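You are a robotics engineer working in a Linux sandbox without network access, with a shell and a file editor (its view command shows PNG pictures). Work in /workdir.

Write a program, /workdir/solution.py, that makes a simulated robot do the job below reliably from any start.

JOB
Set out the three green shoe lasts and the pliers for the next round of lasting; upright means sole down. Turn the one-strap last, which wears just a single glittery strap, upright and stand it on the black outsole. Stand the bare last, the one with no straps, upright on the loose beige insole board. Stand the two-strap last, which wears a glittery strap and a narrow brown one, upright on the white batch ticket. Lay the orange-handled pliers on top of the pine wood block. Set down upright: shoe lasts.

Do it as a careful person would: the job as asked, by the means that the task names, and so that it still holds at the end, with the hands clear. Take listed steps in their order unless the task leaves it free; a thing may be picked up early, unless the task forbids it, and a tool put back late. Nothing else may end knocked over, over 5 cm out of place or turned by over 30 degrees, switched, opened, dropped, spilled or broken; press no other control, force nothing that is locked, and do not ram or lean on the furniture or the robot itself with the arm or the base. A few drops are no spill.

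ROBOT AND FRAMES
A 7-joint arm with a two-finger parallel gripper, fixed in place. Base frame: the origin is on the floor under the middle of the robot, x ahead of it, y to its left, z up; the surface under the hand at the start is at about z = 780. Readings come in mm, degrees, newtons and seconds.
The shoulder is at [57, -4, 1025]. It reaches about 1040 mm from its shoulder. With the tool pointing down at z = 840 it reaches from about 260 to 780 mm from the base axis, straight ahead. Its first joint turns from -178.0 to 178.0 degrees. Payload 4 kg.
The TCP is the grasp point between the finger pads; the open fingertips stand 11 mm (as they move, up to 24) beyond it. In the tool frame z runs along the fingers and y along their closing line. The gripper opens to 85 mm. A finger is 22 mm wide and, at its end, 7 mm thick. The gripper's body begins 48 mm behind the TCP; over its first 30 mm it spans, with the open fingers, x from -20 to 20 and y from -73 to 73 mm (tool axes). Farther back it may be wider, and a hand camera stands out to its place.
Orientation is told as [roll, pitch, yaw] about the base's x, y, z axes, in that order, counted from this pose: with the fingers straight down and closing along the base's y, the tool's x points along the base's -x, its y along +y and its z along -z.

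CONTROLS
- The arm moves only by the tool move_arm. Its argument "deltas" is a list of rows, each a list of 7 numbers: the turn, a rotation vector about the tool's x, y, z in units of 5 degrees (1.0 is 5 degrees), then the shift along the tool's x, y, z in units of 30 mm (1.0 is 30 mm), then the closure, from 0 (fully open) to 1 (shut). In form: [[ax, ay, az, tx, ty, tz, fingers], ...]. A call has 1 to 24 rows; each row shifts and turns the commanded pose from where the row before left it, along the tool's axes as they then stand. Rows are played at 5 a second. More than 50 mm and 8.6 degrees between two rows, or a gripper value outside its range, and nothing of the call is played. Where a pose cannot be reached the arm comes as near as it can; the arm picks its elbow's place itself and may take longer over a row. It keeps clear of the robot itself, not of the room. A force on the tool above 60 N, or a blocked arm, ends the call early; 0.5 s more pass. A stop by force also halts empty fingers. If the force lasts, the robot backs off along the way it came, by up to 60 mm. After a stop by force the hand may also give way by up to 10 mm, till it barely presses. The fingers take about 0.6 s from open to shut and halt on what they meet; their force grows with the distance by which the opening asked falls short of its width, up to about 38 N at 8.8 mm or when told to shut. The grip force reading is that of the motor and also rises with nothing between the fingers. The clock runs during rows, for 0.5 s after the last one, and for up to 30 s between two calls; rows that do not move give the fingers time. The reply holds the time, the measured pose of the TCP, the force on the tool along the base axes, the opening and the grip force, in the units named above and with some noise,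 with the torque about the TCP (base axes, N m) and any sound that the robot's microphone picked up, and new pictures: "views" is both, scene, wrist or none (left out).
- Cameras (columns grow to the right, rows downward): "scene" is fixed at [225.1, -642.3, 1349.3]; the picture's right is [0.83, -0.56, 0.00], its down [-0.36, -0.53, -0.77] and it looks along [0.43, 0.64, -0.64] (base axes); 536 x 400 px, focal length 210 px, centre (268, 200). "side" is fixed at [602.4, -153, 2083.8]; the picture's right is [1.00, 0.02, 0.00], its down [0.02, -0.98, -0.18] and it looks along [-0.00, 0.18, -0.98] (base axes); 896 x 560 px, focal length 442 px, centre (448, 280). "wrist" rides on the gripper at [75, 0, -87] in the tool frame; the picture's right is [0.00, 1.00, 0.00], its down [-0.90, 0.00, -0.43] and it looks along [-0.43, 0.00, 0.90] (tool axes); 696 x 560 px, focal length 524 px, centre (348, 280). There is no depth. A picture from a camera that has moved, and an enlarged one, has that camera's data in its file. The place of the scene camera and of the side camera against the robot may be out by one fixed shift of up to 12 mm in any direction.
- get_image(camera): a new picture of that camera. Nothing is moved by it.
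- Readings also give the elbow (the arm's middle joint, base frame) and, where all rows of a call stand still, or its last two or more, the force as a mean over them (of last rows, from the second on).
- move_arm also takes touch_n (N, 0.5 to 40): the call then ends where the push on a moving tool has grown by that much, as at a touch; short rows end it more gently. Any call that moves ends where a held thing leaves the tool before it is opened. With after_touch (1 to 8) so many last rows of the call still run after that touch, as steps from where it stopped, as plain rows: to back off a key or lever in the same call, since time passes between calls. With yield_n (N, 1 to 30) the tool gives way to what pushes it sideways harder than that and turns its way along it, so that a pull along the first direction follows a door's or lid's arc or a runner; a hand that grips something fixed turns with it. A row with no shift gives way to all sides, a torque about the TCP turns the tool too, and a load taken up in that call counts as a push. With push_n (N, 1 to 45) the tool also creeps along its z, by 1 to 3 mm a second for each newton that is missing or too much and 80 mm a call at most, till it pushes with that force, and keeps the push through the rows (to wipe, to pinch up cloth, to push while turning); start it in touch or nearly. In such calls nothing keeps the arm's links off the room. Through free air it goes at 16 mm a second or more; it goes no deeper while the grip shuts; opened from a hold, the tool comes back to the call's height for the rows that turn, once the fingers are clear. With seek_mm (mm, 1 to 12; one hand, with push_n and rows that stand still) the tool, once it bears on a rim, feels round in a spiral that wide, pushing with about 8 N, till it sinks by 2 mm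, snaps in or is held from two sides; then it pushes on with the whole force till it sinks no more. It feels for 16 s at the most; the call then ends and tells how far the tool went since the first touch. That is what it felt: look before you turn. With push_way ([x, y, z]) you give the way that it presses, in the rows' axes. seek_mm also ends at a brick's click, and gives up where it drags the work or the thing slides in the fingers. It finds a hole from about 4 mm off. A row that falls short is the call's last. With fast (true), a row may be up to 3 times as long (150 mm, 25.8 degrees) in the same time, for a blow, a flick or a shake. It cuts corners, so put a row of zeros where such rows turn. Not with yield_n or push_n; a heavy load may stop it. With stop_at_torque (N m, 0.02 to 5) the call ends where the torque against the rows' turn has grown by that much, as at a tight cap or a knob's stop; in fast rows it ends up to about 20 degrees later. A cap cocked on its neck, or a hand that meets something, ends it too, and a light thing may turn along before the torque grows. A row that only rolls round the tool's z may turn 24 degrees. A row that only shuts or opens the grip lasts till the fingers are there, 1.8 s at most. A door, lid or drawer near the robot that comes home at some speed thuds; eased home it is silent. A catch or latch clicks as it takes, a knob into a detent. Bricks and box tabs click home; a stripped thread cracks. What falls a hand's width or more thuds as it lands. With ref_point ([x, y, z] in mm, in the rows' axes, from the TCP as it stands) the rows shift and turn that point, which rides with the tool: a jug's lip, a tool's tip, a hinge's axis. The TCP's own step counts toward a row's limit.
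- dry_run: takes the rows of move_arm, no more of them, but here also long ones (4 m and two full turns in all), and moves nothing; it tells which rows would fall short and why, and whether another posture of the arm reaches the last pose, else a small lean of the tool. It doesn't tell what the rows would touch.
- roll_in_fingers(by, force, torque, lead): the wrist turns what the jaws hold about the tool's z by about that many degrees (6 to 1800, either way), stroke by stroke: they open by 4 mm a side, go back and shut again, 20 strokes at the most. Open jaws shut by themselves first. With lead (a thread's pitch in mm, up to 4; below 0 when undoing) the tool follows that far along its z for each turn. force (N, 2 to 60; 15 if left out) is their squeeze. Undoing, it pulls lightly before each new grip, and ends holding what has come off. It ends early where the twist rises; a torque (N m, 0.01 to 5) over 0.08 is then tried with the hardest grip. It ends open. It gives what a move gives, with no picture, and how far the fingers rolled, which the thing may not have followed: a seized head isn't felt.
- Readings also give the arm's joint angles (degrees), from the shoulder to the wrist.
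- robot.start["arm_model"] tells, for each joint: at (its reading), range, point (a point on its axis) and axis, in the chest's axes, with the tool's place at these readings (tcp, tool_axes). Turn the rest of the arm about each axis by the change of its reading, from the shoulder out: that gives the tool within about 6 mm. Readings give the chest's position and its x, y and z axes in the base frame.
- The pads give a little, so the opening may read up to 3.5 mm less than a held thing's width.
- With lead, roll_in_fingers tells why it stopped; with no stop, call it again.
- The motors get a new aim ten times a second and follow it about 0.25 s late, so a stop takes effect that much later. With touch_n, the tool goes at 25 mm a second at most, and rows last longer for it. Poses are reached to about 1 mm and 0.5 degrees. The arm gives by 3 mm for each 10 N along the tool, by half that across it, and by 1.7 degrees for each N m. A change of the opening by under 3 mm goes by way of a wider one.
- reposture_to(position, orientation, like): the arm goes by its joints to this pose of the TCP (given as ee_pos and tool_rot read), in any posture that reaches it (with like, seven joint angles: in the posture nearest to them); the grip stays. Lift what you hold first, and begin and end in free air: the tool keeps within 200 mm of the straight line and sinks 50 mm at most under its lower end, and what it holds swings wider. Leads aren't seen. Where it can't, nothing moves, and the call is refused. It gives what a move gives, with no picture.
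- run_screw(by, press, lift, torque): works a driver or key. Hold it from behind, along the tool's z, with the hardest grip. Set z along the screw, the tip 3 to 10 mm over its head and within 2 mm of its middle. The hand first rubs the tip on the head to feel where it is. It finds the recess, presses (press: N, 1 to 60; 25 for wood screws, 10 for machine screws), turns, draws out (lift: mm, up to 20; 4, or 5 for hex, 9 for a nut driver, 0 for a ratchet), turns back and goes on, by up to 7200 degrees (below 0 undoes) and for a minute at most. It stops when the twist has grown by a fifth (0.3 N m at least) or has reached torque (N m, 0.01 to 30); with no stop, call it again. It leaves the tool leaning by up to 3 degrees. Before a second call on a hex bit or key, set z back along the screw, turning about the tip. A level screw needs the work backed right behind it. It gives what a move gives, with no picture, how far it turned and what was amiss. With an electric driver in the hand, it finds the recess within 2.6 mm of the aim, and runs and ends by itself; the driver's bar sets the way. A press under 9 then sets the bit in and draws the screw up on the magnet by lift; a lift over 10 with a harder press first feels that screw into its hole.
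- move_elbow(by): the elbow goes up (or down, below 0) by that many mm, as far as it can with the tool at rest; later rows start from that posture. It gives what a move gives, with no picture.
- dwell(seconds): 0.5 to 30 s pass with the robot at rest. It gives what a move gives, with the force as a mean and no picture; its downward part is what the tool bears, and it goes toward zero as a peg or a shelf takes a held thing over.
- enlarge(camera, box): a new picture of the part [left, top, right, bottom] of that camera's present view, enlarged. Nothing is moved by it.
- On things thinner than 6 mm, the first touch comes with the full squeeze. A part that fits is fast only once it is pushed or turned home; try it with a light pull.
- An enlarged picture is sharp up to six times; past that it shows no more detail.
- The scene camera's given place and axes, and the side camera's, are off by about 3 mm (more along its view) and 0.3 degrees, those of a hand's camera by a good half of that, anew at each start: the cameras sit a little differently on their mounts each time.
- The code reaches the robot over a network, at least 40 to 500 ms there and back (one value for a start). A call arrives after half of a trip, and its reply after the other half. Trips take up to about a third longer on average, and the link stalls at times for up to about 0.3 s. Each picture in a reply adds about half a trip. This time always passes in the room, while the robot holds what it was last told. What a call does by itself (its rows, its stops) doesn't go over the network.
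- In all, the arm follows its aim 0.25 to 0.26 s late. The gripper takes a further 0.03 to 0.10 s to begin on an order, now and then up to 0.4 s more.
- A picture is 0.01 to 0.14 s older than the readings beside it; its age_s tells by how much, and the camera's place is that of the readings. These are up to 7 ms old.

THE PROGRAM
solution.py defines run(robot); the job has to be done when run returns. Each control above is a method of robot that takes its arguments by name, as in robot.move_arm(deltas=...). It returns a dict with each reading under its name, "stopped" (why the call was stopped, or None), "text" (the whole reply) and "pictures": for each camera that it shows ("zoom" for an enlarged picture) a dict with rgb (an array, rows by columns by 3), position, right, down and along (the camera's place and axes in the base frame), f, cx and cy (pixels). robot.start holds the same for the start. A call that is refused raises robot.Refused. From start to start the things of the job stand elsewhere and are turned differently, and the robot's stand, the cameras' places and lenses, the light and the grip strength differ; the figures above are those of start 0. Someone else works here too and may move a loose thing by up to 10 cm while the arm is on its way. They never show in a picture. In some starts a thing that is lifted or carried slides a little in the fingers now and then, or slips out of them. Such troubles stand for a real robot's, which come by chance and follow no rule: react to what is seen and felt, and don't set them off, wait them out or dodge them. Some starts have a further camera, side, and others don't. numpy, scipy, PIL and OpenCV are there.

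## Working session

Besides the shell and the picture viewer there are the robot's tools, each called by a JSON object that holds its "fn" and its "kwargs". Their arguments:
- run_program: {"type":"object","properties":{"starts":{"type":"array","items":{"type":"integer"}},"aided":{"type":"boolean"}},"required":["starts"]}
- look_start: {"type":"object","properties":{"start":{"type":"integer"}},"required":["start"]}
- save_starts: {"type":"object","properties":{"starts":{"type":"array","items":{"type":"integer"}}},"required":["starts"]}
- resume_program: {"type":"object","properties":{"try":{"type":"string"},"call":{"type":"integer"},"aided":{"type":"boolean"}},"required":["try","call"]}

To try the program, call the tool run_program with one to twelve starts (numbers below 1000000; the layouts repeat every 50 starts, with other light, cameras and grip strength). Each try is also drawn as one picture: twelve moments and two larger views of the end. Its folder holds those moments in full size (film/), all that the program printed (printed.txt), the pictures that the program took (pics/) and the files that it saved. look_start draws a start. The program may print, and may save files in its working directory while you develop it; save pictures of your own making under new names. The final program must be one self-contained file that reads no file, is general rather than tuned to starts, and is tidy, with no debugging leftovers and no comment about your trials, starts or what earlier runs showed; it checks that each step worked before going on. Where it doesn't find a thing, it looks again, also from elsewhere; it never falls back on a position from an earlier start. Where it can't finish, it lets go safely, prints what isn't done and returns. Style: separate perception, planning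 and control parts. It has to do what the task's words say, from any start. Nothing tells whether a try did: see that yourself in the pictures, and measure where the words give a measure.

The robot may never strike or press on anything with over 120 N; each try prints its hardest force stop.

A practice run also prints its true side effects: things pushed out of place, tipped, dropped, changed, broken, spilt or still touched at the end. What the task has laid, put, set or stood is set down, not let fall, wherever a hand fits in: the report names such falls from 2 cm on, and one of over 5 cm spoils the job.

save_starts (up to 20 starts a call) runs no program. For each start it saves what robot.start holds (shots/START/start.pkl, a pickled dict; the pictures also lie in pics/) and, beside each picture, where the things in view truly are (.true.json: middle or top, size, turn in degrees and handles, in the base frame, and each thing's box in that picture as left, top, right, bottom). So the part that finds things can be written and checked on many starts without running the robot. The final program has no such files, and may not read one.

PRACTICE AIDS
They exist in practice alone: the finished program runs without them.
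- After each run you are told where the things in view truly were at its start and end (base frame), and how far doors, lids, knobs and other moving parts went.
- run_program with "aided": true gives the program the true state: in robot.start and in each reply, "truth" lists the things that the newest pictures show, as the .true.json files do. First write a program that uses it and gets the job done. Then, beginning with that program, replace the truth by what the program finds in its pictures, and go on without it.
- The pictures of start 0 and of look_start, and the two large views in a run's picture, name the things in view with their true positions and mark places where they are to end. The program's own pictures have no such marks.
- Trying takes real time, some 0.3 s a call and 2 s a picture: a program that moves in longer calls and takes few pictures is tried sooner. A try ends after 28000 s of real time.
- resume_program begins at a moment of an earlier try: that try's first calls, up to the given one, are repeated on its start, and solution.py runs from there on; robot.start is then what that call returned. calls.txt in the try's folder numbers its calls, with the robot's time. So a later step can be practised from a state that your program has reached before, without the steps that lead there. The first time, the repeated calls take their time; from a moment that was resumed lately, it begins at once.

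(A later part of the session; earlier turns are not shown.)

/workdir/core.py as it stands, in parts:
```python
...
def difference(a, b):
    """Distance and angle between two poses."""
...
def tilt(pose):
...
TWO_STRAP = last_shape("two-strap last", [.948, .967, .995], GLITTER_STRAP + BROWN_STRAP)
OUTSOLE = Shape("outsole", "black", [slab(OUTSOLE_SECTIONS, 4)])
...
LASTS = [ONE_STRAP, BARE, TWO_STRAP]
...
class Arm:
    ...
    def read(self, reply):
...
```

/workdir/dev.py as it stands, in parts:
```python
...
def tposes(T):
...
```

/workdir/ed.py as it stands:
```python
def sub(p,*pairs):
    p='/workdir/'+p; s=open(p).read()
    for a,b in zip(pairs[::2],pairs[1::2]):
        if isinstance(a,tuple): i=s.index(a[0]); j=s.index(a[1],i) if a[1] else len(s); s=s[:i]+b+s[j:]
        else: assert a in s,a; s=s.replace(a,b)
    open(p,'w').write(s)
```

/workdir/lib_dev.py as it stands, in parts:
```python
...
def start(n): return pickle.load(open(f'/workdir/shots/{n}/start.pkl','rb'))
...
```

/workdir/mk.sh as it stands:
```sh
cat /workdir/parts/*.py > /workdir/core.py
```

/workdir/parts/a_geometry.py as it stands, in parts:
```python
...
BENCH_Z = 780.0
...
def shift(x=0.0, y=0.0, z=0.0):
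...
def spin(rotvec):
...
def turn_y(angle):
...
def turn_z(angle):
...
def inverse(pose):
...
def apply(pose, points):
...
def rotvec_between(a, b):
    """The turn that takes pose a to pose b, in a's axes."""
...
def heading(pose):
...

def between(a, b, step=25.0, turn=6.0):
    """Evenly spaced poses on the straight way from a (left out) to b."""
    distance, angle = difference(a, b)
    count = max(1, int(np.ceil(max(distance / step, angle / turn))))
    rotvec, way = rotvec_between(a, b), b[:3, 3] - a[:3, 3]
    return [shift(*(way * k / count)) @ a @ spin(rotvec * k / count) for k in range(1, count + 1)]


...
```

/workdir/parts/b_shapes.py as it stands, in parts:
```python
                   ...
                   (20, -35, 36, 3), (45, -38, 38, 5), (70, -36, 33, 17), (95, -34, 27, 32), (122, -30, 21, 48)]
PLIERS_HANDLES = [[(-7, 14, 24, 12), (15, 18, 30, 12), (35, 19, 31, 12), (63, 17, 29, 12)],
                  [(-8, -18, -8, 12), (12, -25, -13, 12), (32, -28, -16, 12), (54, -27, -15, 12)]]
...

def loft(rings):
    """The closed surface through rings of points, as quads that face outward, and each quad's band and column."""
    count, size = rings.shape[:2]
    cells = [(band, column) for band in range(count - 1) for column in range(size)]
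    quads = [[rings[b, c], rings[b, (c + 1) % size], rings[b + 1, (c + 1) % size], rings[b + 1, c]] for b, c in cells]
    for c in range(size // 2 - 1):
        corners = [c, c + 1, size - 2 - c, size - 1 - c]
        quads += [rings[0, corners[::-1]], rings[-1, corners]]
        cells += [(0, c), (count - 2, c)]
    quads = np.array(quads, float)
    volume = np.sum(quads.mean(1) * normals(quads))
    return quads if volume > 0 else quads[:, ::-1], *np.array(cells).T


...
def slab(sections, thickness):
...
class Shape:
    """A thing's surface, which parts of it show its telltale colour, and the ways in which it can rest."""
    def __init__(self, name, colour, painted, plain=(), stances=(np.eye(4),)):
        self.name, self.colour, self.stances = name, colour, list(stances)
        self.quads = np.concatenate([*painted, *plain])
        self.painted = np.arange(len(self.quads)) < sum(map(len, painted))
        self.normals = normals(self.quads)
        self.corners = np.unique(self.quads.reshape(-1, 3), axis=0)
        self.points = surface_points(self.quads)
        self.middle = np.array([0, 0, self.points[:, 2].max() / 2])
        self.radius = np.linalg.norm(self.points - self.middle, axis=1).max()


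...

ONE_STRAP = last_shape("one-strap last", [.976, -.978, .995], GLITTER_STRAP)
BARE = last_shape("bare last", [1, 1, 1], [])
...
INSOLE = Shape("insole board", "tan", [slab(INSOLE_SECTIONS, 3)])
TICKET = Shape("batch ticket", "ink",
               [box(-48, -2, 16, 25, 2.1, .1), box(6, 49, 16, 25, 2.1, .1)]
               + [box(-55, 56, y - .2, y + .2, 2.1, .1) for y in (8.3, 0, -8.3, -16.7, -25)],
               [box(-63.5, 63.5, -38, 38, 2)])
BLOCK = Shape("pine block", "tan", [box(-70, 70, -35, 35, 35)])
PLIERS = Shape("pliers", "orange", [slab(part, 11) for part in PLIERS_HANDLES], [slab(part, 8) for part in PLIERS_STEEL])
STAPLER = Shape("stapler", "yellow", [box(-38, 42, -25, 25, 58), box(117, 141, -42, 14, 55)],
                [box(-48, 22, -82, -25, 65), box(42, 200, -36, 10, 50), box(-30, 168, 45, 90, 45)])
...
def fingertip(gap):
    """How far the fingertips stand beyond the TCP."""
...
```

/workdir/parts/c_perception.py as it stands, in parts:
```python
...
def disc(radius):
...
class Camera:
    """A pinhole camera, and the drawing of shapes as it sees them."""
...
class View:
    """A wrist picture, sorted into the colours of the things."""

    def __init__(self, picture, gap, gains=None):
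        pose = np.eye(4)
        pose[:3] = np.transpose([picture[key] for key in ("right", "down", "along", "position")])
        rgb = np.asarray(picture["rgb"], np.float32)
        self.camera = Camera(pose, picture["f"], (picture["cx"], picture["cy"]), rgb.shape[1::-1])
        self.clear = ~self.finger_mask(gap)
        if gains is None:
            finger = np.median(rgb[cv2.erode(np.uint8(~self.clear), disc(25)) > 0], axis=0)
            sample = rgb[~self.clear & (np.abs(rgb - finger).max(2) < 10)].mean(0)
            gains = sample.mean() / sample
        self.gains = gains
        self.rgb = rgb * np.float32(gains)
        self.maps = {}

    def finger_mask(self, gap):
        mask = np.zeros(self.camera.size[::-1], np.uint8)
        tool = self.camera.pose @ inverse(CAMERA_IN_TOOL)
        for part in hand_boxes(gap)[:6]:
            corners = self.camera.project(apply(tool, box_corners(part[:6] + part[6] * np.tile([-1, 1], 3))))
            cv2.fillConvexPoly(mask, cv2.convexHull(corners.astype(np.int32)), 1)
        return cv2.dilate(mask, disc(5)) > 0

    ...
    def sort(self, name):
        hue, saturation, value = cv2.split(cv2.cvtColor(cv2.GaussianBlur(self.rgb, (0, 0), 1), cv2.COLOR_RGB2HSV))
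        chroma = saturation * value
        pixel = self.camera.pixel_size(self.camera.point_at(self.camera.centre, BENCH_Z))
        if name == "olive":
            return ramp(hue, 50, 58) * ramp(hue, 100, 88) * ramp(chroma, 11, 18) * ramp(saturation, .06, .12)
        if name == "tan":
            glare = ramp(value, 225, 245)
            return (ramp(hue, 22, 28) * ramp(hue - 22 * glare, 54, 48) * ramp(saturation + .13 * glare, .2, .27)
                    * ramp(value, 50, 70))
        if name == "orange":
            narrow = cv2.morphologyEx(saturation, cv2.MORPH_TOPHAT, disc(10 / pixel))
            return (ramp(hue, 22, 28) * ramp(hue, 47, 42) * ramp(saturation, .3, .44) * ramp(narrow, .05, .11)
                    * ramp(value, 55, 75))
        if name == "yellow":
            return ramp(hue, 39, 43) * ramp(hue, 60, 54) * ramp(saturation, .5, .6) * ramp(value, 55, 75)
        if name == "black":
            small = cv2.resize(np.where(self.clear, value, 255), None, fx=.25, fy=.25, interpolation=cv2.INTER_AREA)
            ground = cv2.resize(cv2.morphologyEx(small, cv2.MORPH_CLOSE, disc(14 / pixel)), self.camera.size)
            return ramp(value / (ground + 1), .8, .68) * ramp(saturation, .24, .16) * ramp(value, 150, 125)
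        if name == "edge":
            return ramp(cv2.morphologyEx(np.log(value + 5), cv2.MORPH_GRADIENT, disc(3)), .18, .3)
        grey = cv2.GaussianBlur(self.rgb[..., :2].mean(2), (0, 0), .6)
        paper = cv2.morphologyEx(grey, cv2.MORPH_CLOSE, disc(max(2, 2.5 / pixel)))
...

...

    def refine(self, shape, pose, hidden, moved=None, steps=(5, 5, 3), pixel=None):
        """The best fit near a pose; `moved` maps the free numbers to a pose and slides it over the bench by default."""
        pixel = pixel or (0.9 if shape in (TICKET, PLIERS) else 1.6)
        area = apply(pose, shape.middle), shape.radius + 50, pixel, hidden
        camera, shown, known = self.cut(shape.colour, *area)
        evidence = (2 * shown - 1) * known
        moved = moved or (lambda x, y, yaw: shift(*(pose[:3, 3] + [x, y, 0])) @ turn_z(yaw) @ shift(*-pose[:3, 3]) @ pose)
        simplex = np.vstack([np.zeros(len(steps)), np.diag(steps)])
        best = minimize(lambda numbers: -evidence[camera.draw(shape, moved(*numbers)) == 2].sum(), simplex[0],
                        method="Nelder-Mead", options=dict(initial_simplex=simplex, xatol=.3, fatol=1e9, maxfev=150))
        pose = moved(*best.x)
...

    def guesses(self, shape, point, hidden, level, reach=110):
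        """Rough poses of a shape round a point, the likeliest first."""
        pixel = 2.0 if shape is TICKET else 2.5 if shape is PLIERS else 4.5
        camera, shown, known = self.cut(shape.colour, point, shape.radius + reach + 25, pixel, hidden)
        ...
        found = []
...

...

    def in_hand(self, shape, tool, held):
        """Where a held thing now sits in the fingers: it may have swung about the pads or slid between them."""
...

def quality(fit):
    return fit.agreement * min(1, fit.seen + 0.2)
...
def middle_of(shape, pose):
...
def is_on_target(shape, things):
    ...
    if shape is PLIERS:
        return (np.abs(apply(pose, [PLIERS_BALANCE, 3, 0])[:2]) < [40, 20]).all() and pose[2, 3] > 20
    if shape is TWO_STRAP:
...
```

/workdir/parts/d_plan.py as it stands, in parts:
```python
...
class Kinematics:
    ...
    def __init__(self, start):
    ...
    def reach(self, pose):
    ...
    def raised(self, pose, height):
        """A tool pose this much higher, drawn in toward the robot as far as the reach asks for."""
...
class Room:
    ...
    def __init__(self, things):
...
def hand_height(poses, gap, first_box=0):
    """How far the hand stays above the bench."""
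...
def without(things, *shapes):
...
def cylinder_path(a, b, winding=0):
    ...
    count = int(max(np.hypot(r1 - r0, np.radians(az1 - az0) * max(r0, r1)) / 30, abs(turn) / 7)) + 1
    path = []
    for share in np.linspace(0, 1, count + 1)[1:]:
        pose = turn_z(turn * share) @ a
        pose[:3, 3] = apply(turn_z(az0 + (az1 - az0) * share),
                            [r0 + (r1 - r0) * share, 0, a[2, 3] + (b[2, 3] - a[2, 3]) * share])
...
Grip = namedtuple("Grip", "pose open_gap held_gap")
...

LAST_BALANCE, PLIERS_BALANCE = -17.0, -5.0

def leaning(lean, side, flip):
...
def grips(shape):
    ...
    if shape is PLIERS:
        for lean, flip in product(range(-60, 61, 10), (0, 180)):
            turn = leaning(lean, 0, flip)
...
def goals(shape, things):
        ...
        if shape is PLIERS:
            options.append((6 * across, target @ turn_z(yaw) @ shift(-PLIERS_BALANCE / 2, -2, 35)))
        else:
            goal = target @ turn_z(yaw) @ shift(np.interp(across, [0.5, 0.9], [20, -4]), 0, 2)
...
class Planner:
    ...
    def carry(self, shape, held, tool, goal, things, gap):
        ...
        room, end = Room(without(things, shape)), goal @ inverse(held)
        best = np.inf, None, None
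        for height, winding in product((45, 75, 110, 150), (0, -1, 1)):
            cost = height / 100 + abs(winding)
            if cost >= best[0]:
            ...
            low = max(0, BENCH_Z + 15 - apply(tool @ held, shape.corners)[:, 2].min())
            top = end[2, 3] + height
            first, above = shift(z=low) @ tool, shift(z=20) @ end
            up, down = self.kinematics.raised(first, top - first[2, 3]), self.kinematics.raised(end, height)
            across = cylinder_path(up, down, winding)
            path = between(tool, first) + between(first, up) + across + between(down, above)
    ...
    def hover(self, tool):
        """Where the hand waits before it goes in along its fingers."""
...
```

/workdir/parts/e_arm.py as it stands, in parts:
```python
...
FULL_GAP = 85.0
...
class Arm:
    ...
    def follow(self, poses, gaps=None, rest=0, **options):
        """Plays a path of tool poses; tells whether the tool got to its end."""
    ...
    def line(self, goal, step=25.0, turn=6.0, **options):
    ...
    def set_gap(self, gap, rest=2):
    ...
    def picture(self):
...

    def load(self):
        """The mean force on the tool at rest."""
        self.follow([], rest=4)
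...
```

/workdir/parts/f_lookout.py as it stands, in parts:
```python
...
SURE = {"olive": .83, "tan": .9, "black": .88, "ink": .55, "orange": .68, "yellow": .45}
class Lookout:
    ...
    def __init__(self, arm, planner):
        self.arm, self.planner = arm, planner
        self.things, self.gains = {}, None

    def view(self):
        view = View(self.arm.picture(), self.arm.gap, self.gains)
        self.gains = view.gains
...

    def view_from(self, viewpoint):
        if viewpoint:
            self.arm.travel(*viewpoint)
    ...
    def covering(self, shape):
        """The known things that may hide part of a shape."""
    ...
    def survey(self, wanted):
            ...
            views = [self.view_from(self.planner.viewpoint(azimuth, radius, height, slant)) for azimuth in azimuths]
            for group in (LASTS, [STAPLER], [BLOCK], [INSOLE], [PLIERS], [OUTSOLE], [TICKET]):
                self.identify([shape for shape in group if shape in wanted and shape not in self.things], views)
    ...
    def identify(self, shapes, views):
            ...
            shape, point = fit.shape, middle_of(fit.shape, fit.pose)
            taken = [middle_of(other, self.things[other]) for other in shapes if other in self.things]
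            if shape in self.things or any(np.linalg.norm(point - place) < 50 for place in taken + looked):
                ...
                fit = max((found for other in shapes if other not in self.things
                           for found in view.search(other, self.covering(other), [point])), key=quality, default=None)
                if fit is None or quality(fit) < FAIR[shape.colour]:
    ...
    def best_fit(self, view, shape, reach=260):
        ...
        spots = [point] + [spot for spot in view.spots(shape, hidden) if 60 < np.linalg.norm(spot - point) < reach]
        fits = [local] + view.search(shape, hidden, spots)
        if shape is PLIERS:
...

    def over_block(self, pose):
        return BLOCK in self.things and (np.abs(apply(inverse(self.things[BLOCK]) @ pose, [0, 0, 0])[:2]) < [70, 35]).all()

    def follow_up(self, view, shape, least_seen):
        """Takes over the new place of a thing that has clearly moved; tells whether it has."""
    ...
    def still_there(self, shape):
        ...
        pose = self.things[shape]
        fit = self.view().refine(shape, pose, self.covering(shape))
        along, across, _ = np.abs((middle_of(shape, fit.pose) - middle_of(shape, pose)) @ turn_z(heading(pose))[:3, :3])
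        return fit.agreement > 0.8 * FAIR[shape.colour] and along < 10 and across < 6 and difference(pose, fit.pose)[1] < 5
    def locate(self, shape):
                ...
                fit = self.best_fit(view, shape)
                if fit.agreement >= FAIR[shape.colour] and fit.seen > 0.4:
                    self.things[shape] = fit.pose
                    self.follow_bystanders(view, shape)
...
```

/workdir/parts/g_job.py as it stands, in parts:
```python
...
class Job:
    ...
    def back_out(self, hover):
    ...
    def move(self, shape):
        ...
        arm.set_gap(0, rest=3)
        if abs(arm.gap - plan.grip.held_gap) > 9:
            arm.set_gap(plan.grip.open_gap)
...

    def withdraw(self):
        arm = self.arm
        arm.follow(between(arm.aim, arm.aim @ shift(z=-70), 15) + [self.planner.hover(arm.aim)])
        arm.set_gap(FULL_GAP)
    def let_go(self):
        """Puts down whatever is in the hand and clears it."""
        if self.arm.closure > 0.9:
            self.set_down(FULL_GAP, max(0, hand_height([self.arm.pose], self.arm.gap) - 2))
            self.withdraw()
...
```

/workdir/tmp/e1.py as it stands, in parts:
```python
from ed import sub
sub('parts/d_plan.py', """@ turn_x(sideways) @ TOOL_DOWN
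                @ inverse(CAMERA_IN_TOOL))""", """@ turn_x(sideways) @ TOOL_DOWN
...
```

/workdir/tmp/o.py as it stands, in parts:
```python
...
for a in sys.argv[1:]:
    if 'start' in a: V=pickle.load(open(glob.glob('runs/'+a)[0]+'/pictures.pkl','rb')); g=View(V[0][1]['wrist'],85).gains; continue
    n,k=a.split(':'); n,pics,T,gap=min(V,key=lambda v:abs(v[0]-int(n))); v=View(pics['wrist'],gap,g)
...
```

```bash
cd /workdir && cat runs/020_start9/log.txt; echo; cat runs/020_start17/log.txt
```

```text
-17 0 -10 0 ok gap 36.7 35.8 36.3 F27 dz 2.0 tilt 2 moved [ 1.  0. 44.] yaw -1
-13 0 -10 0 ok gap 37.7 37.7 37.7 F26 dz 2.5 tilt 0 moved [ 0.9  2.  45. ] yaw 0
-9 0 -10 0 ok gap 38.8 38.8 39.2 F26 dz 1.6 tilt 0 moved [ 2.  0. 48.] yaw -2
-5 0 -10 0 ok gap 45.0 44.7 44.1 F24 dz 0.6 tilt 11 moved [ 2.  0. 48.] yaw -5
-1 0 -10 0 ok gap 46.6 45.6 44.4 F25 dz 1.8 tilt 27 moved [ 5.   1.1 49. ] yaw -5
-17 12 -10 0 ok gap 38.5 38.5 37.6 F26 dz 1.3 tilt 1 moved [ 0.8  2.1 45. ] yaw -1
-13 12 -10 0 ok gap 38.7 38.7 38.7 F26 dz 1.7 tilt 0 moved [ 1.  1. 45.] yaw -2
-9 12 -10 0 ok gap 41.6 39.1 39.1 F26 dz 1.1 tilt 1 moved [ 1.  1. 45.] yaw -6
-5 12 -10 0 ok gap 43.5 42.8 37.7 F23 dz 0.9 tilt 2 moved [ 9.   1.2 44. ] yaw -7
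-1 12 -10 0 LOST gap 46.4 43.2 0.1 F21 dz 0.9 tilt 0 moved [38.8 10.7  7. ] yaw -2
-17 25 -10 0 ok gap 38.2 37.7 36.7 F26 dz 1.7 tilt 3 moved [ 1.9  2.1 44. ] yaw -3
-13 25 -10 0 ok gap 38.4 38.4 38.4 F26 dz 2.3 tilt 0 moved [ 1.  0. 45.] yaw -5
-9 25 -10 0 ok gap 40.9 38.5 38.5 F26 dz 4.1 tilt 1 moved [ 5.   2.1 46. ] yaw -7
-5 25 -10 0 LOST gap 46.7 0.1 0.1 F19 dz 2.2 tilt 0 moved [8.  0.1 7. ] yaw -6
-1 25 -10 0 LOST gap 48.1 0.1 0.1 F21 dz 0.4 tilt 0 moved [11.8  2.5  7. ] yaw -8
-17 40 -10 0 ok gap 40.1 38.3 36.8 F24 dz 2.3 tilt 6 moved [ 1.   0.3 41. ] yaw -7
-13 40 -10 0 ok gap 13.0 11.9 11.9 F26 dz 2.1 tilt 15 moved [-3.4 17.8 40. ] yaw 11
-9 40 -10 0 ok gap 12.3 12.1 12.1 F26 dz 2.2 tilt 25 moved [ 1.4 16.1 37. ] yaw 9
-5 40 -10 0 LOST gap 12.7 12.7 0.0 F21 dz 2.2 tilt 0 moved [-2.4 18.5  7. ] yaw 10
-1 40 -10 0 ok gap 13.0 13.0 12.9 F27 dz 2.0 tilt 29 moved [ 3.4 16.8 35. ] yaw 8
-17 55 -10 0 ok gap 36.9 36.3 36.3 F24 dz 4.9 tilt 4 moved [ 1.7 -2.7 40. ] yaw -6
-13 55 -10 0 LOST gap 40.5 36.9 0.1 F22 dz 6.1 tilt 0 moved [-21.8 -12.4   7. ] yaw -15
-9 55 -10 0 LOST gap 41.3 0.0 0.0 F19 dz 7.0 tilt 0 moved [7.3 0.  7. ] yaw -7
-5 55 -10 0 LOST gap 42.7 0.2 0.2 F21 dz 6.3 tilt 0 moved [ 7.6 -0.   7. ] yaw -6
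-1 55 -10 0 LOST gap 52.3 0.0 0.0 F15 dz 1.0 tilt 0 moved [3.5 1.9 7. ] yaw -6

-17 0 -10 0 ok gap 36.0 35.8 34.9 F23 dz 1.8 tilt 22 moved [ 3.5 -3.6 37. ] yaw -7
-13 0 -10 0 ok gap 38.6 37.8 37.8 F26 dz 1.4 tilt 0 moved [ 3.1 -0.3 45. ] yaw -4
-9 0 -10 0 ok gap 41.1 39.3 39.3 F28 dz 1.2 tilt 0 moved [ 0.1 -1.  45. ] yaw -7
-5 0 -10 0 ok gap 39.2 39.2 39.2 F27 dz 1.3 tilt 0 moved [ 6.   0.5 45. ] yaw -6
-1 0 -10 0 ok gap 39.4 39.4 39.4 F26 dz 1.2 tilt 0 moved [ 9.1 -1.2 44. ] yaw -6
-17 12 -10 0 ok gap 37.3 37.0 37.0 F27 dz 1.5 tilt 3 moved [ 1.   0.1 45. ] yaw -5
-13 12 -10 0 ok gap 39.0 38.5 38.5 F27 dz 1.7 tilt 1 moved [ 2.   0.2 44. ] yaw -5
-9 12 -10 0 ok gap 39.2 39.2 39.2 F27 dz 1.3 tilt 0 moved [ 2.1 -0.8 48. ] yaw -7
-5 12 -10 0 ok gap 39.4 39.4 39.4 F26 dz 1.5 tilt 0 moved [ 5.9  1.5 43. ] yaw -5
-1 12 -10 0 ok gap 39.0 39.0 39.0 F27 dz 2.2 tilt 0 moved [ 9.2 -1.  44. ] yaw -6
-17 25 -10 0 ok gap 37.3 36.5 36.5 F27 dz 1.6 tilt 6 moved [ 2.3 -2.8 45. ] yaw -7
-13 25 -10 0 ok gap 38.5 38.5 38.5 F28 dz 1.7 tilt 1 moved [ 2.   0.2 45. ] yaw -6
-9 25 -10 0 ok gap 38.4 38.4 38.4 F27 dz 3.5 tilt 0 moved [ 4.   0.3 43. ] yaw -7
-5 25 -10 0 ok gap 38.5 38.5 38.5 F26 dz 3.7 tilt 0 moved [ 9.1 -1.2 43. ] yaw -6
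-1 25 -10 0 ok gap 38.5 38.5 38.7 F28 dz 4.5 tilt 0 moved [11. -0. 42.] yaw -5
-17 40 -10 0 ok gap 37.9 37.8 37.8 F27 dz 2.1 tilt 3 moved [ 3.2 -1.7 42. ] yaw -6
-13 40 -10 0 LOST gap 38.3 37.3 0.1 F22 dz 2.6 tilt 0 moved [-17.4  -6.9   7. ] yaw -9
-9 40 -10 0 ok gap 38.1 37.6 37.6 F27 dz 4.3 tilt 1 moved [ 4.6 -1.9 43. ] yaw -7
-5 40 -10 0 ok gap 39.9 38.1 38.1 F28 dz 4.1 tilt 1 moved [ 8.1 -1.3 43. ] yaw -6
-1 40 -10 0 LOST gap 43.9 0.0 0.0 F21 dz 4.4 tilt 0 moved [14.1 -0.8  7. ] yaw -6
-17 55 unreachable
-13 55 unreachable
-9 55 unreachable
-5 55 unreachable
-1 55 unreachable
```

```bash
cd /workdir && cat > tmp/e2.py <<'E'
from ed import sub
sub('parts/a_geometry.py', '''def between(a, b, step''', '''def levelled(pose, z):
    """The level pose at a given height that has the same place and heading."""
    return shift(*pose[:2, 3], z) @ turn_z(heading(pose))


def between(a, b, step''')
sub('parts/b_shapes.py',
('PLIERS_HANDLES =','\n\ndef loft'), '''# The two halves of the pliers, each with its sleeve, its shank and the tip of its handle; then their head.
PLIERS_HALVES = [([(-9, 13, 24, 12), (12, 17, 29, 12), (33, 18, 31, 12), (61, 16, 28, 12)],
                  [(-55, 0, 8, 11), (-35, 6, 19, 11), (-9, 13, 23, 11)], [(61, 18, 26, 10), (92, 16, 20, 9)]),
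                 ([(-10, -19, -8, 12), (10, -27, -14, 12), (30, -29, -16, 12), (52, -28, -16, 12)],
                  [(-55, -7, 7, 12), (-35, -7, 4, 11), (-10, -18, -9, 11)], [(52, -26, -18, 10), (95, -19, -15, 9)])]
PLIERS_HEAD = [(-98, -21, -15, 12), (-82, -15, 26, 12), (-68, -11, 27, 12), (-55, -7, 8, 14)]
PLIERS_PIVOT = -60
''',
'''        self.name, self.colour, self.stances = name, colour, list(stances)
''', '''        self.name, self.colour, self.stances = name, colour, list(stances)
        self.slender = colour in ("ink", "orange")
        self.other_forms = []
''',
'''ONE_STRAP = last_shape''', '''def pliers_shape(opening):
    sleeves, steel = [], [slab(PLIERS_HEAD, 8)]
    for side, (sleeve, *rest) in zip((1, -1), PLIERS_HALVES):
        swung = shift(PLIERS_PIVOT) @ turn_z(side * opening / 2) @ shift(-PLIERS_PIVOT)
        sleeves.append(apply(swung, slab(sleeve, 11)))
        steel += [apply(swung, slab(part, 8)) for part in rest]
    return Shape("pliers", "orange", sleeves, steel)


ONE_STRAP = last_shape''',
('PLIERS = Shape(','STAPLER ='), '''PLIERS = pliers_shape(0)
PLIERS.other_forms = [pliers_shape(opening) for opening in (8, 16, 24, 32)]
''')
sub('parts/c_perception.py',
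('    def __init__(self, picture, gap','    def finger_mask'), '''    def __init__(self, picture, gap, tints):
        pose = np.eye(4)
        pose[:3] = np.transpose([picture[key] for key in ("right", "down", "along", "position")])
        self.rgb = np.asarray(picture["rgb"], np.float32)
        self.camera = Camera(pose, picture["f"], (picture["cx"], picture["cy"]), self.rgb.shape[1::-1])
        self.clear = ~self.finger_mask(gap)
        self.tints, self.maps = tints, {}
        tints.append(self.finger_tint())

    def finger_tint(self):
        """The colour of the grey fingers; its median over all pictures is the camera's colour cast."""
        finger = np.median(self.rgb[cv2.erode(np.uint8(~self.clear), disc(25)) > 0], axis=0)
        sample = np.vstack([self.rgb[~self.clear & (np.abs(self.rgb - finger).max(2) < 10)], finger]).mean(0) + 0.1
        return sample / sample.mean()

''',
'''        hue, saturation, value = cv2.split(cv2.cvtColor(cv2.GaussianBlur(self.rgb,''','''        rgb = self.rgb / np.float32(np.median(self.tints, axis=0))
        hue, saturation, value = cv2.split(cv2.cvtColor(cv2.GaussianBlur(rgb,''',
'GaussianBlur(self.rgb[..., :2]','GaussianBlur(rgb[..., :2]',
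'''    def refine(self, shape, pose, hidden, moved=None, steps=(5, 5, 3), pixel=None):
        """The best fit near a pose; `moved` maps the free numbers to a pose and slides it over the bench by default."""
        pixel = pixel or (0.9 if shape in (TICKET, PLIERS) else 1.6)
''','''    def refine(self, shape, pose, hidden):
        """The best fit that comes of sliding and turning a shape a little from a pose."""
        def moved(x, y, yaw, start=pose):
            return shift(*(start[:3, 3] + [x, y, 0])) @ turn_z(yaw) @ shift(*-start[:3, 3]) @ start

        pixel = 0.9 if shape.slender else 1.6
''',
('        moved = moved or','        best = minimize'),'''        simplex = np.vstack([np.zeros(3), np.diag([5, 5, 3])])
''',
'2.0 if shape is TICKET else 2.5 if shape is PLIERS else 4.5','2.0 if shape is TICKET else 2.5 if shape.slender else 4.5',
'if shape in (TICKET, PLIERS) else','if shape.slender else',
('    def in_hand','def quality'),'\n',
'apply(pose, [PLIERS_BALANCE, 3, 0])[:2]) < [40, 20]','apply(pose, [PLIERS_BALANCE / 2, 0, 0])[:2]) < [45, 17]')
sub('parts/d_plan.py',
'''    path = []
    for share in np.linspace(0, 1, count + 1)[1:]:
        pose = turn_z(turn * share) @ a
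''','''    path, rest = [], rotvec_between(turn_z(turn) @ a, b)
    for share in np.linspace(0, 1, count + 1)[1:]:
        pose = turn_z(turn * share) @ a @ spin(rest * share)
''',
'LAST_BALANCE, PLIERS_BALANCE = -17.0, -5.0','LAST_BALANCE, PLIERS_BALANCE = -17.0, -13.0',
('        for lean, flip in product(range(-60','        return\n'),'''        # The pads' rear edges pinch the two shanks, just ahead of the sleeves; they hold only if they lean that way.
        for lean, flip in product((0, 8, 16, 24, 32, 40), (0, 180)):
            turn = turn_z(-3) @ leaning(lean, 0, flip)
            corner = apply(turn, [11 * np.sign(turn[0, 0]), 0, fingertip(38)])
            pose = shift(*([PLIERS_BALANCE - max(0, lean - 24) / 8, 2, 0.5] - corner)) @ turn
            yield (lean / 22) ** 3, Grip(pose, 76, 38.5)
''',
'''            options.append((6 * across, target @ turn_z(yaw) @ shift(-PLIERS_BALANCE / 2, -2, 35)))
''','''            # Brought down handles first, they pivot in the pinch till they lie flat; that lets the hand reach farther.
            for along, pitch in product((0, -28, 28), (0, 10, 20, 30)):
                goal = (target @ shift(along) @ turn_z(yaw) @ shift(PLIERS_BALANCE / 3, 0, 41) @ turn_y(pitch)
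                        @ shift(-PLIERS_BALANCE, 0, -6))
                options.append((3 * across + abs(along) / 20 + (pitch / 16) ** 2, goal))
''',
'''        best = np.inf, None, None
''','''        best = np.inf, None, None
        hanging = max(0, goal[2, 3] - apply(goal, shape.corners)[:, 2].min())
''',
'''            top = end[2, 3] + height
            first, above = shift(z=low) @ tool, shift(z=20) @ end
            up, down = self.kinematics.raised(first, top - first[2, 3]), self.kinematics.raised(end, height)
''','''            top = end[2, 3] + height + hanging
            first, above = shift(z=low) @ tool, shift(z=20 + 0.7 * hanging) @ end
            up, down = (self.kinematics.raised(pose, top - pose[2, 3]) for pose in (first, end))
''')
sub('parts/e_arm.py', ('\n    def load(self)',None),'')
sub('parts/f_lookout.py',
'self.things, self.gains = {}, None','self.things, self.tints = {}, []',
('        view = View(self.arm.picture()','\n    def view_from'),'        return View(self.arm.picture(), self.arm.gap, self.tints)\n',
'[BLOCK], [INSOLE], [PLIERS]','[BLOCK, INSOLE], [PLIERS]',
'''                           for found in view.search(other, self.covering(other), [point])), key=quality, default=None)''',
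'''                           for found in self.search(view, other, [point])), key=quality, default=None)''',
('        fits = [local] + view.search','    def over_block'),'''        fits = [fit for fit in self.search(view, shape, spots) if np.linalg.norm(middle_of(shape, fit.pose) - point) < reach]
        if shape is not PLIERS or self.is_borne(local.pose):
            fits.append(local)
        return max(fits, key=lambda fit: quality(fit) + 0.02 * (fit is local), default=local._replace(agreement=0))

    def search(self, view, shape, spots):
        """Fits of a thing round the given spots; the pliers may lie on the block, and may have come open."""
        hidden = self.covering(shape)
        if shape is not PLIERS:
            return view.search(shape, hidden, spots)
        fits = []
        for form in [PLIERS, *PLIERS.other_forms]:
            found = view.search(form, hidden, spots)
            if BLOCK in self.things:
                found += view.search(form, without(hidden, BLOCK), spots, level=35)
            fits += [fit._replace(shape=PLIERS) for fit in found if self.is_borne(fit.pose)]
            if any(quality(fit) >= SURE["orange"] for fit in fits):
                break
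        return fits

''',
('    def over_block','    def follow_up'),'''    def is_borne(self, pliers):
        """Whether the pliers' height goes with their place: up on the block, or beside it on the bench."""
        over = BLOCK in self.things and (np.abs((inverse(self.things[BLOCK]) @ pliers)[:2, 3]) < [75, 40]).all()
        return over == (pliers[2, 3] > BENCH_Z + 20)

''',
'''        fit = self.view().refine(shape, pose, self.covering(shape))
''','''        view, hidden = self.view(), self.covering(shape)
        fit = max((view.refine(form, pose, hidden) for form in [shape, *shape.other_forms]), key=quality)
''',
'fit.seen > 0.4:\n                    self.things','fit.seen > (0.7 if shape is PLIERS else 0.4):\n                    self.things')
sub('parts/g_job.py',
('        if abs(arm.gap - plan.grip.held_gap) > 9','    def withdraw'),'''        if abs(arm.gap - plan.grip.held_gap) > (5 if shape is PLIERS else 9):
            arm.set_gap(plan.grip.open_gap)
            return self.back_out(plan.hover)
        arrived = self.carry(path)
        if self.holding():
            self.set_down(plan.grip.open_gap, (plan.goal @ plan.grip.pose)[2, 3] - (12 if arrived else 45))
        level = self.things[target][2, 3] + 35 if shape is PLIERS and plan.goal[2, 3] > BENCH_Z + 20 else BENCH_Z
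        self.things[shape] = levelled(arm.pose @ held, level if arrived else BENCH_Z)
        self.withdraw()

    def carry(self, path):
        """Follows a path in short stretches, higher if the thing slides down; tells whether the thing got there."""
        arm, gap = self.arm, self.arm.gap
        path = between(arm.aim, path[0], 6) + path[1:]
        for first in range(0, len(path), 6):
            sag = shift(z=1.5 * (gap - arm.gap) if gap - arm.gap > 4 else 0)
            stretch = path[first:first + 6]
            if all(arm.kinematics.reach(sag @ pose) > 4 for pose in stretch):
                stretch = [sag @ pose for pose in stretch]
            if not arm.follow(stretch) or not self.holding():
                return False
        return True

    def holding(self):
        return self.arm.closure > 0.9 and self.arm.gap > 7

    def set_down(self, gap, lowest):
        """Lowers what the hand holds till it bears on something, and opens slowly."""
        arm = self.arm
        arm.line(shift(z=min(0, lowest - arm.aim[2, 3])) @ arm.aim, 2.5, touch_n=7)
        arm.follow([arm.aim] * 5, np.linspace(arm.gap + 4, gap, 5), rest=1)

''',
'''        arm.follow(between(arm.aim, arm.aim @ shift(z=-70), 15) + [self.planner.hover(arm.aim)])''',
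'''        if arm.closure > 0.9:
            arm.set_gap(FULL_GAP)
        arm.follow(between(arm.aim, arm.aim @ shift(z=-70), 15) + [self.planner.hover(arm.aim)])''',
'''        if self.arm.closure > 0.9:
            self.set_down(FULL_GAP, max(0, hand_height([self.arm.pose], self.arm.gap) - 2))''',
'''        if self.holding():
            self.set_down(FULL_GAP, self.arm.pose[2, 3] - hand_height([self.arm.pose], self.arm.gap) + 2)''')
sub('tmp/w.py',"g=View(V[0][1]['wrist'],85).gains","g=[]; [View(v[1]['wrist'],v[3],g) for v in V[:8]]")
sub('tmp/o.py',"g=View(V[0][1]['wrist'],85).gains","g=[]; [View(v[1]['wrist'],v[3],g) for v in V[:8]]")
E
./py tmp/e2.py; cat tmp/p.py tmp/s.py; cat > solution.py <<'E'
import sys; sys.path.insert(0,'/workdir')
from wrap import run
E
```

```text
from dev import *
from tmp.s import Pool,time
def gdesc(g):
    z=-g[:3,2]; return 'l%d s%d %s'%(round(np.degrees(np.arcsin(z[0]))),round(np.degrees(np.arctan2(z[1],z[2]))),'T' if g[0,0]>0 else 'H')
def one(n):
    P=tposes(truth(n)); pl=Planner(Kinematics(start(n))); s='%2d '%n; t0=time.time()
    if len(P)<8: return s+'missing %s'%[x.name for x in NAMES.values() if x not in P]
    r=pl.roll(ONE_STRAP,P)
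    if r is None: s+='NOROLL'; P[ONE_STRAP]=on_bench(*P[ONE_STRAP][:2,3],heading(P[ONE_STRAP]))
    else:
        R=Room(without(P,ONE_STRAP)); g=inverse(P[ONE_STRAP])@r.grip
        s+='roll %d,%d,%d c%d/%d'%(round(np.degrees(np.arcsin(g[1,2]))),round(wrap(heading(r.end)-heading(P[ONE_STRAP]))),(inverse(P[ONE_STRAP])@r.end)[0,3],R.for_thing(ONE_STRAP,[r.end]),R.for_hand(r.path,60)); P[ONE_STRAP]=r.end
    for sh in TARGETS:
        t=pl.transfer(sh,P,goals(sh,P)); p=P[sh]
        if t is None:
            t=pl.stopover(sh,P)
            if t: s+=' |%s VIA %s'%(sh.name[:3],gdesc(t.grip.pose)); P[sh]=t.goal; p=P[sh]; t=pl.transfer(sh,P,goals(sh,P))
        if t is None: s+=' |%s NONE r%d a%d->r%d'%(sh.name[:3],np.hypot(*p[:2,3]),wrap(heading(p)-np.degrees(np.arctan2(p[1,3],p[0,3]))),np.hypot(*P[TARGETS[sh]][:2,3])); P[sh]=goals(sh,P)[0][1]
        else:
            c=pl.carry(sh,inverse(t.grip.pose),p@t.grip.pose,t.goal,P,60)
            s+=' |%s %s h%d'%(sh.name[:3],gdesc(t.grip.pose),max(x[2,3] for x in c[1])-(t.goal@t.grip.pose)[2,3]+.5)+(' y%d'%round(wrap(heading(t.goal)-heading(P[TARGETS[sh]]))) if sh in(TWO_STRAP,PLIERS) else ''); P[sh]=t.goal
    return s+' %ds'%(time.time()-t0)
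if __name__=='__main__':
  with Pool(2) as p:
    for s in p.imap(one,eval(sys.argv[1])): print(s)
from dev import *
import time
from multiprocessing import Pool
cv2.setNumThreads(1)
def err(sh,P,Q):
    d=apply(P,sh.middle)-apply(Q,sh.middle); a=wrap(heading(P)-heading(Q))
    if sh is BLOCK: a=wrap(2*a)/2
    return d@turn_z(heading(Q))[:3,:3],a
def one(a):
    name,log,T=a; P=tposes(T); t0=time.time(); V=[View(p,85) for l,p in log if l=='survey']; known={}; s=name[9:].ljust(3)
    for shapes in (LASTS,[BLOCK],[INSOLE],[PLIERS],[OUTSOLE],[TICKET]):
        fits=[f for v in V for sh in shapes for f in v.search(sh,known)]
        for _ in shapes:
            fits=[f for f in fits if f.shape not in known and all(difference(f.pose,known[o])[0]>50 for o in shapes if o in known)]
            fits.sort(key=lambda f:-f.agreement*min(1,f.seen+.2)); f=fits[0]; known[f.shape]=f.pose
            d,a=err(f.shape,f.pose,P[f.shape]); 
            bad=[g.agreement*min(1,g.seen+.2) for g in fits if g.shape is f.shape and np.linalg.norm(err(g.shape,g.pose,f.pose)[0])>30 or g.shape is f.shape and abs(err(g.shape,g.pose,f.pose)[1])>30 or g.shape is f.shape and abs(tilt(g.pose)-tilt(f.pose))>30]
            s+='|%s %d,%d,%d %.2f/%.2f'%(f.shape.name[:3]+'!'*int(abs(tilt(f.pose)-tilt(P[f.shape]))>20),round(d[0]),round(d[1]),round(a),f.agreement*min(1,f.seen+.2),max(bad,default=0))
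    return s+' %ds'%(time.time()-t0)
if __name__=='__main__':
  with Pool(2) as p:
    for s in p.imap(one,views(*sys.argv[1:])): print(s)
```

```bash
cd /workdir && python - <<'E'
s=open('tmp/p.py').read()
s=s.replace("if sh in(TWO_STRAP,PLIERS) else '');","if sh in(TWO_STRAP,PLIERS) else '')+(' p%d'%round(tilt(t.goal)) if sh is PLIERS else '');")
open('tmp/p.py','w').write(s)
E
cat > tmp/s3.py <<'E'
# survey fits on the first 7 pictures of a run
from dev import *
import time
from multiprocessing import Pool
cv2.setNumThreads(1)
def one(d):
    V=pickle.load(open(d+'/pictures.pkl','rb')); g=[]; T={}
    for v in V[:12]: T.update({t['name']:t for t in v[2] or []})
    P=tposes(T); V=[View(v[1]['wrist'],v[3],g) for v in V[:7]]; known={}; s=d[5:]+' '; t0=time.time()
    for shapes in (LASTS,[BLOCK,INSOLE],[PLIERS],[OUTSOLE],[TICKET]):
        fits=[f for v in V for sh in shapes for f in v.search(sh,known)]
        for sh in shapes:
            good=lambda f: np.linalg.norm(middle_of(sh,f.pose)-middle_of(sh,P[sh]))<20 and (sh in(BLOCK,TICKET) or difference(f.pose,P[sh])[1]<20)
            a=max([f for f in fits if f.shape is sh and good(f)],key=quality,default=None); b=max([f for f in fits if f.shape is sh and not good(f)],key=quality,default=None)
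            s+='|%s %s/%s'%(sh.name[:3],*['%.2f(%.1f)'%(quality(f),f.seen) if f else '-' for f in (a,b)]); known[sh]=P[sh]
    return s+' %ds'%(time.time()-t0)
if __name__=='__main__':
  with Pool(2) as p:
    for s in p.imap(one,sorted(glob.glob('runs/'+sys.argv[1]))): print(s)
E
export OMP_NUM_THREADS=1; ./py tmp/s3.py '016*'; ./py tmp/p.py 'range(30)' | sed 's/^\(..\).*|two[^|]*|/\1 /' | paste - - - 
```

```text
016_start0 |one -/0.90(1.0)|bar 0.95(1.0)/0.82(1.0)|two 0.91(1.0)/0.72(1.0)|pin 0.97(1.0)/0.81(1.0)|ins 0.97(0.9)/0.78(0.9)|pli 0.64(1.0)/0.55(1.0)|out 0.96(1.0)/0.68(0.8)|bat 0.48(1.0)/0.26(1.0) 49s
016_start14 |one -/0.93(0.9)|bar 0.94(1.0)/0.86(1.0)|two 0.90(1.0)/0.75(0.9)|pin 0.96(1.0)/0.88(0.8)|ins 0.96(0.9)/0.79(1.0)|pli 0.86(1.0)/0.57(1.0)|out 0.96(1.0)/0.75(0.9)|bat 0.63(1.0)/- 55s
016_start24 |one 0.91(1.0)/0.77(0.9)|bar 0.95(1.0)/0.85(1.0)|two 0.80(0.8)/0.72(1.0)|pin 0.79(0.7)/0.83(1.0)|ins 0.96(1.0)/0.74(1.0)|pli 0.76(1.0)/0.60(1.0)|out 0.96(0.9)/0.45(1.0)|bat 0.67(1.0)/- 49s
016_start8 |one -/0.90(1.0)|bar 0.95(1.0)/0.85(1.0)|two 0.84(1.0)/0.75(0.7)|pin 0.80(0.6)/0.81(1.0)|ins 0.96(1.0)/0.76(0.9)|pli 0.71(1.0)/0.61(1.0)|out 0.95(1.0)/0.80(0.8)|bat 0.65(1.0)/- 41s
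 0 pli l16 s-1 H h61 y150 p10 5s	 1 pli l0 s0 H h45 y0 p0 5s	 2 pli l24 s-1 H h61 y135 p10 6s
 3 pli l0 s0 H h45 y0 p0 4s	 4 pli l24 s-1 H h61 y135 p10 4s	 5 pli l0 s0 T h45 y-15 p0 12s
 6 pli l16 s-1 H h61 y-150 p10 2s	 7 pli l16 s-1 H h61 y0 p10 5s	 8 pli VIA l0 s0 H |pli l24 s-1 H h92 y-180 p30 9s
 9 pli l16 s-1 H h61 y-135 p10 5s	10 pli l24 s-1 H h77 y-45 p20 5s	11 pli l24 s-1 H h61 y-165 p10 5s
12 pli l0 s0 T h45 y-180 p0 4s	13 pli l16 s-1 H h61 y-180 p10 3s	14 pli l8 s0 H h75 y165 p0 12s
15 pli l16 s-1 H h61 y-15 p10 3s	16 pli l24 s-1 H h61 y-180 p10 16s	17 pli l24 s-1 H h61 y-135 p10 2s
18 pli l24 s-1 H h61 y-45 p10 5s	19 pli l8 s0 H h77 y0 p20 3s	20 pli l16 s-1 H h61 y-165 p10 9s
21 pli l16 s-1 H h91 y60 p10 5s	22 pli l16 s-1 H h61 y180 p10 3s	23 pli l16 s-1 T h61 y0 p10 4s
24 pli l16 s-1 H h61 y-150 p10 5s	25 pli l0 s0 T h45 y0 p0 2s	26 pli l16 s-1 H h126 y-45 p10 11s
27 pli l16 s-1 H h45 y0 p0 7s	28 pli l16 s-1 H h61 y-165 p10 3s	29 pli l0 s0 T h75 y0 p0 4s
```

```bash
cd /workdir && cat > tmp/e3.py <<'E'
from ed import sub
sub('parts/f_lookout.py','''for other in shapes if other in self.things]''','''for other in self.things if other.colour == shape.colour]''')
E
./py tmp/e3.py; sh mk.sh
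cat > lg.sh <<'E'
# compact logs of a run: sh lg.sh 021 [lines]
for d in runs/$1*; do echo "== $d"; grep -v -e 'moves 0' -e 'stand_up' -e 'PRINT Done' $d/log.txt | sed -e 's/ *======//' -e 's/-strap last//g' -e 's/stopped in row [0-9]*: //' -e 's/; the commanded pose is now the measured one//' -e 's/\.[0-9]\([],]\)/\1/g' | cut -c1-150 | head -${2:-40}; done
E
```

```text
(no output)
```

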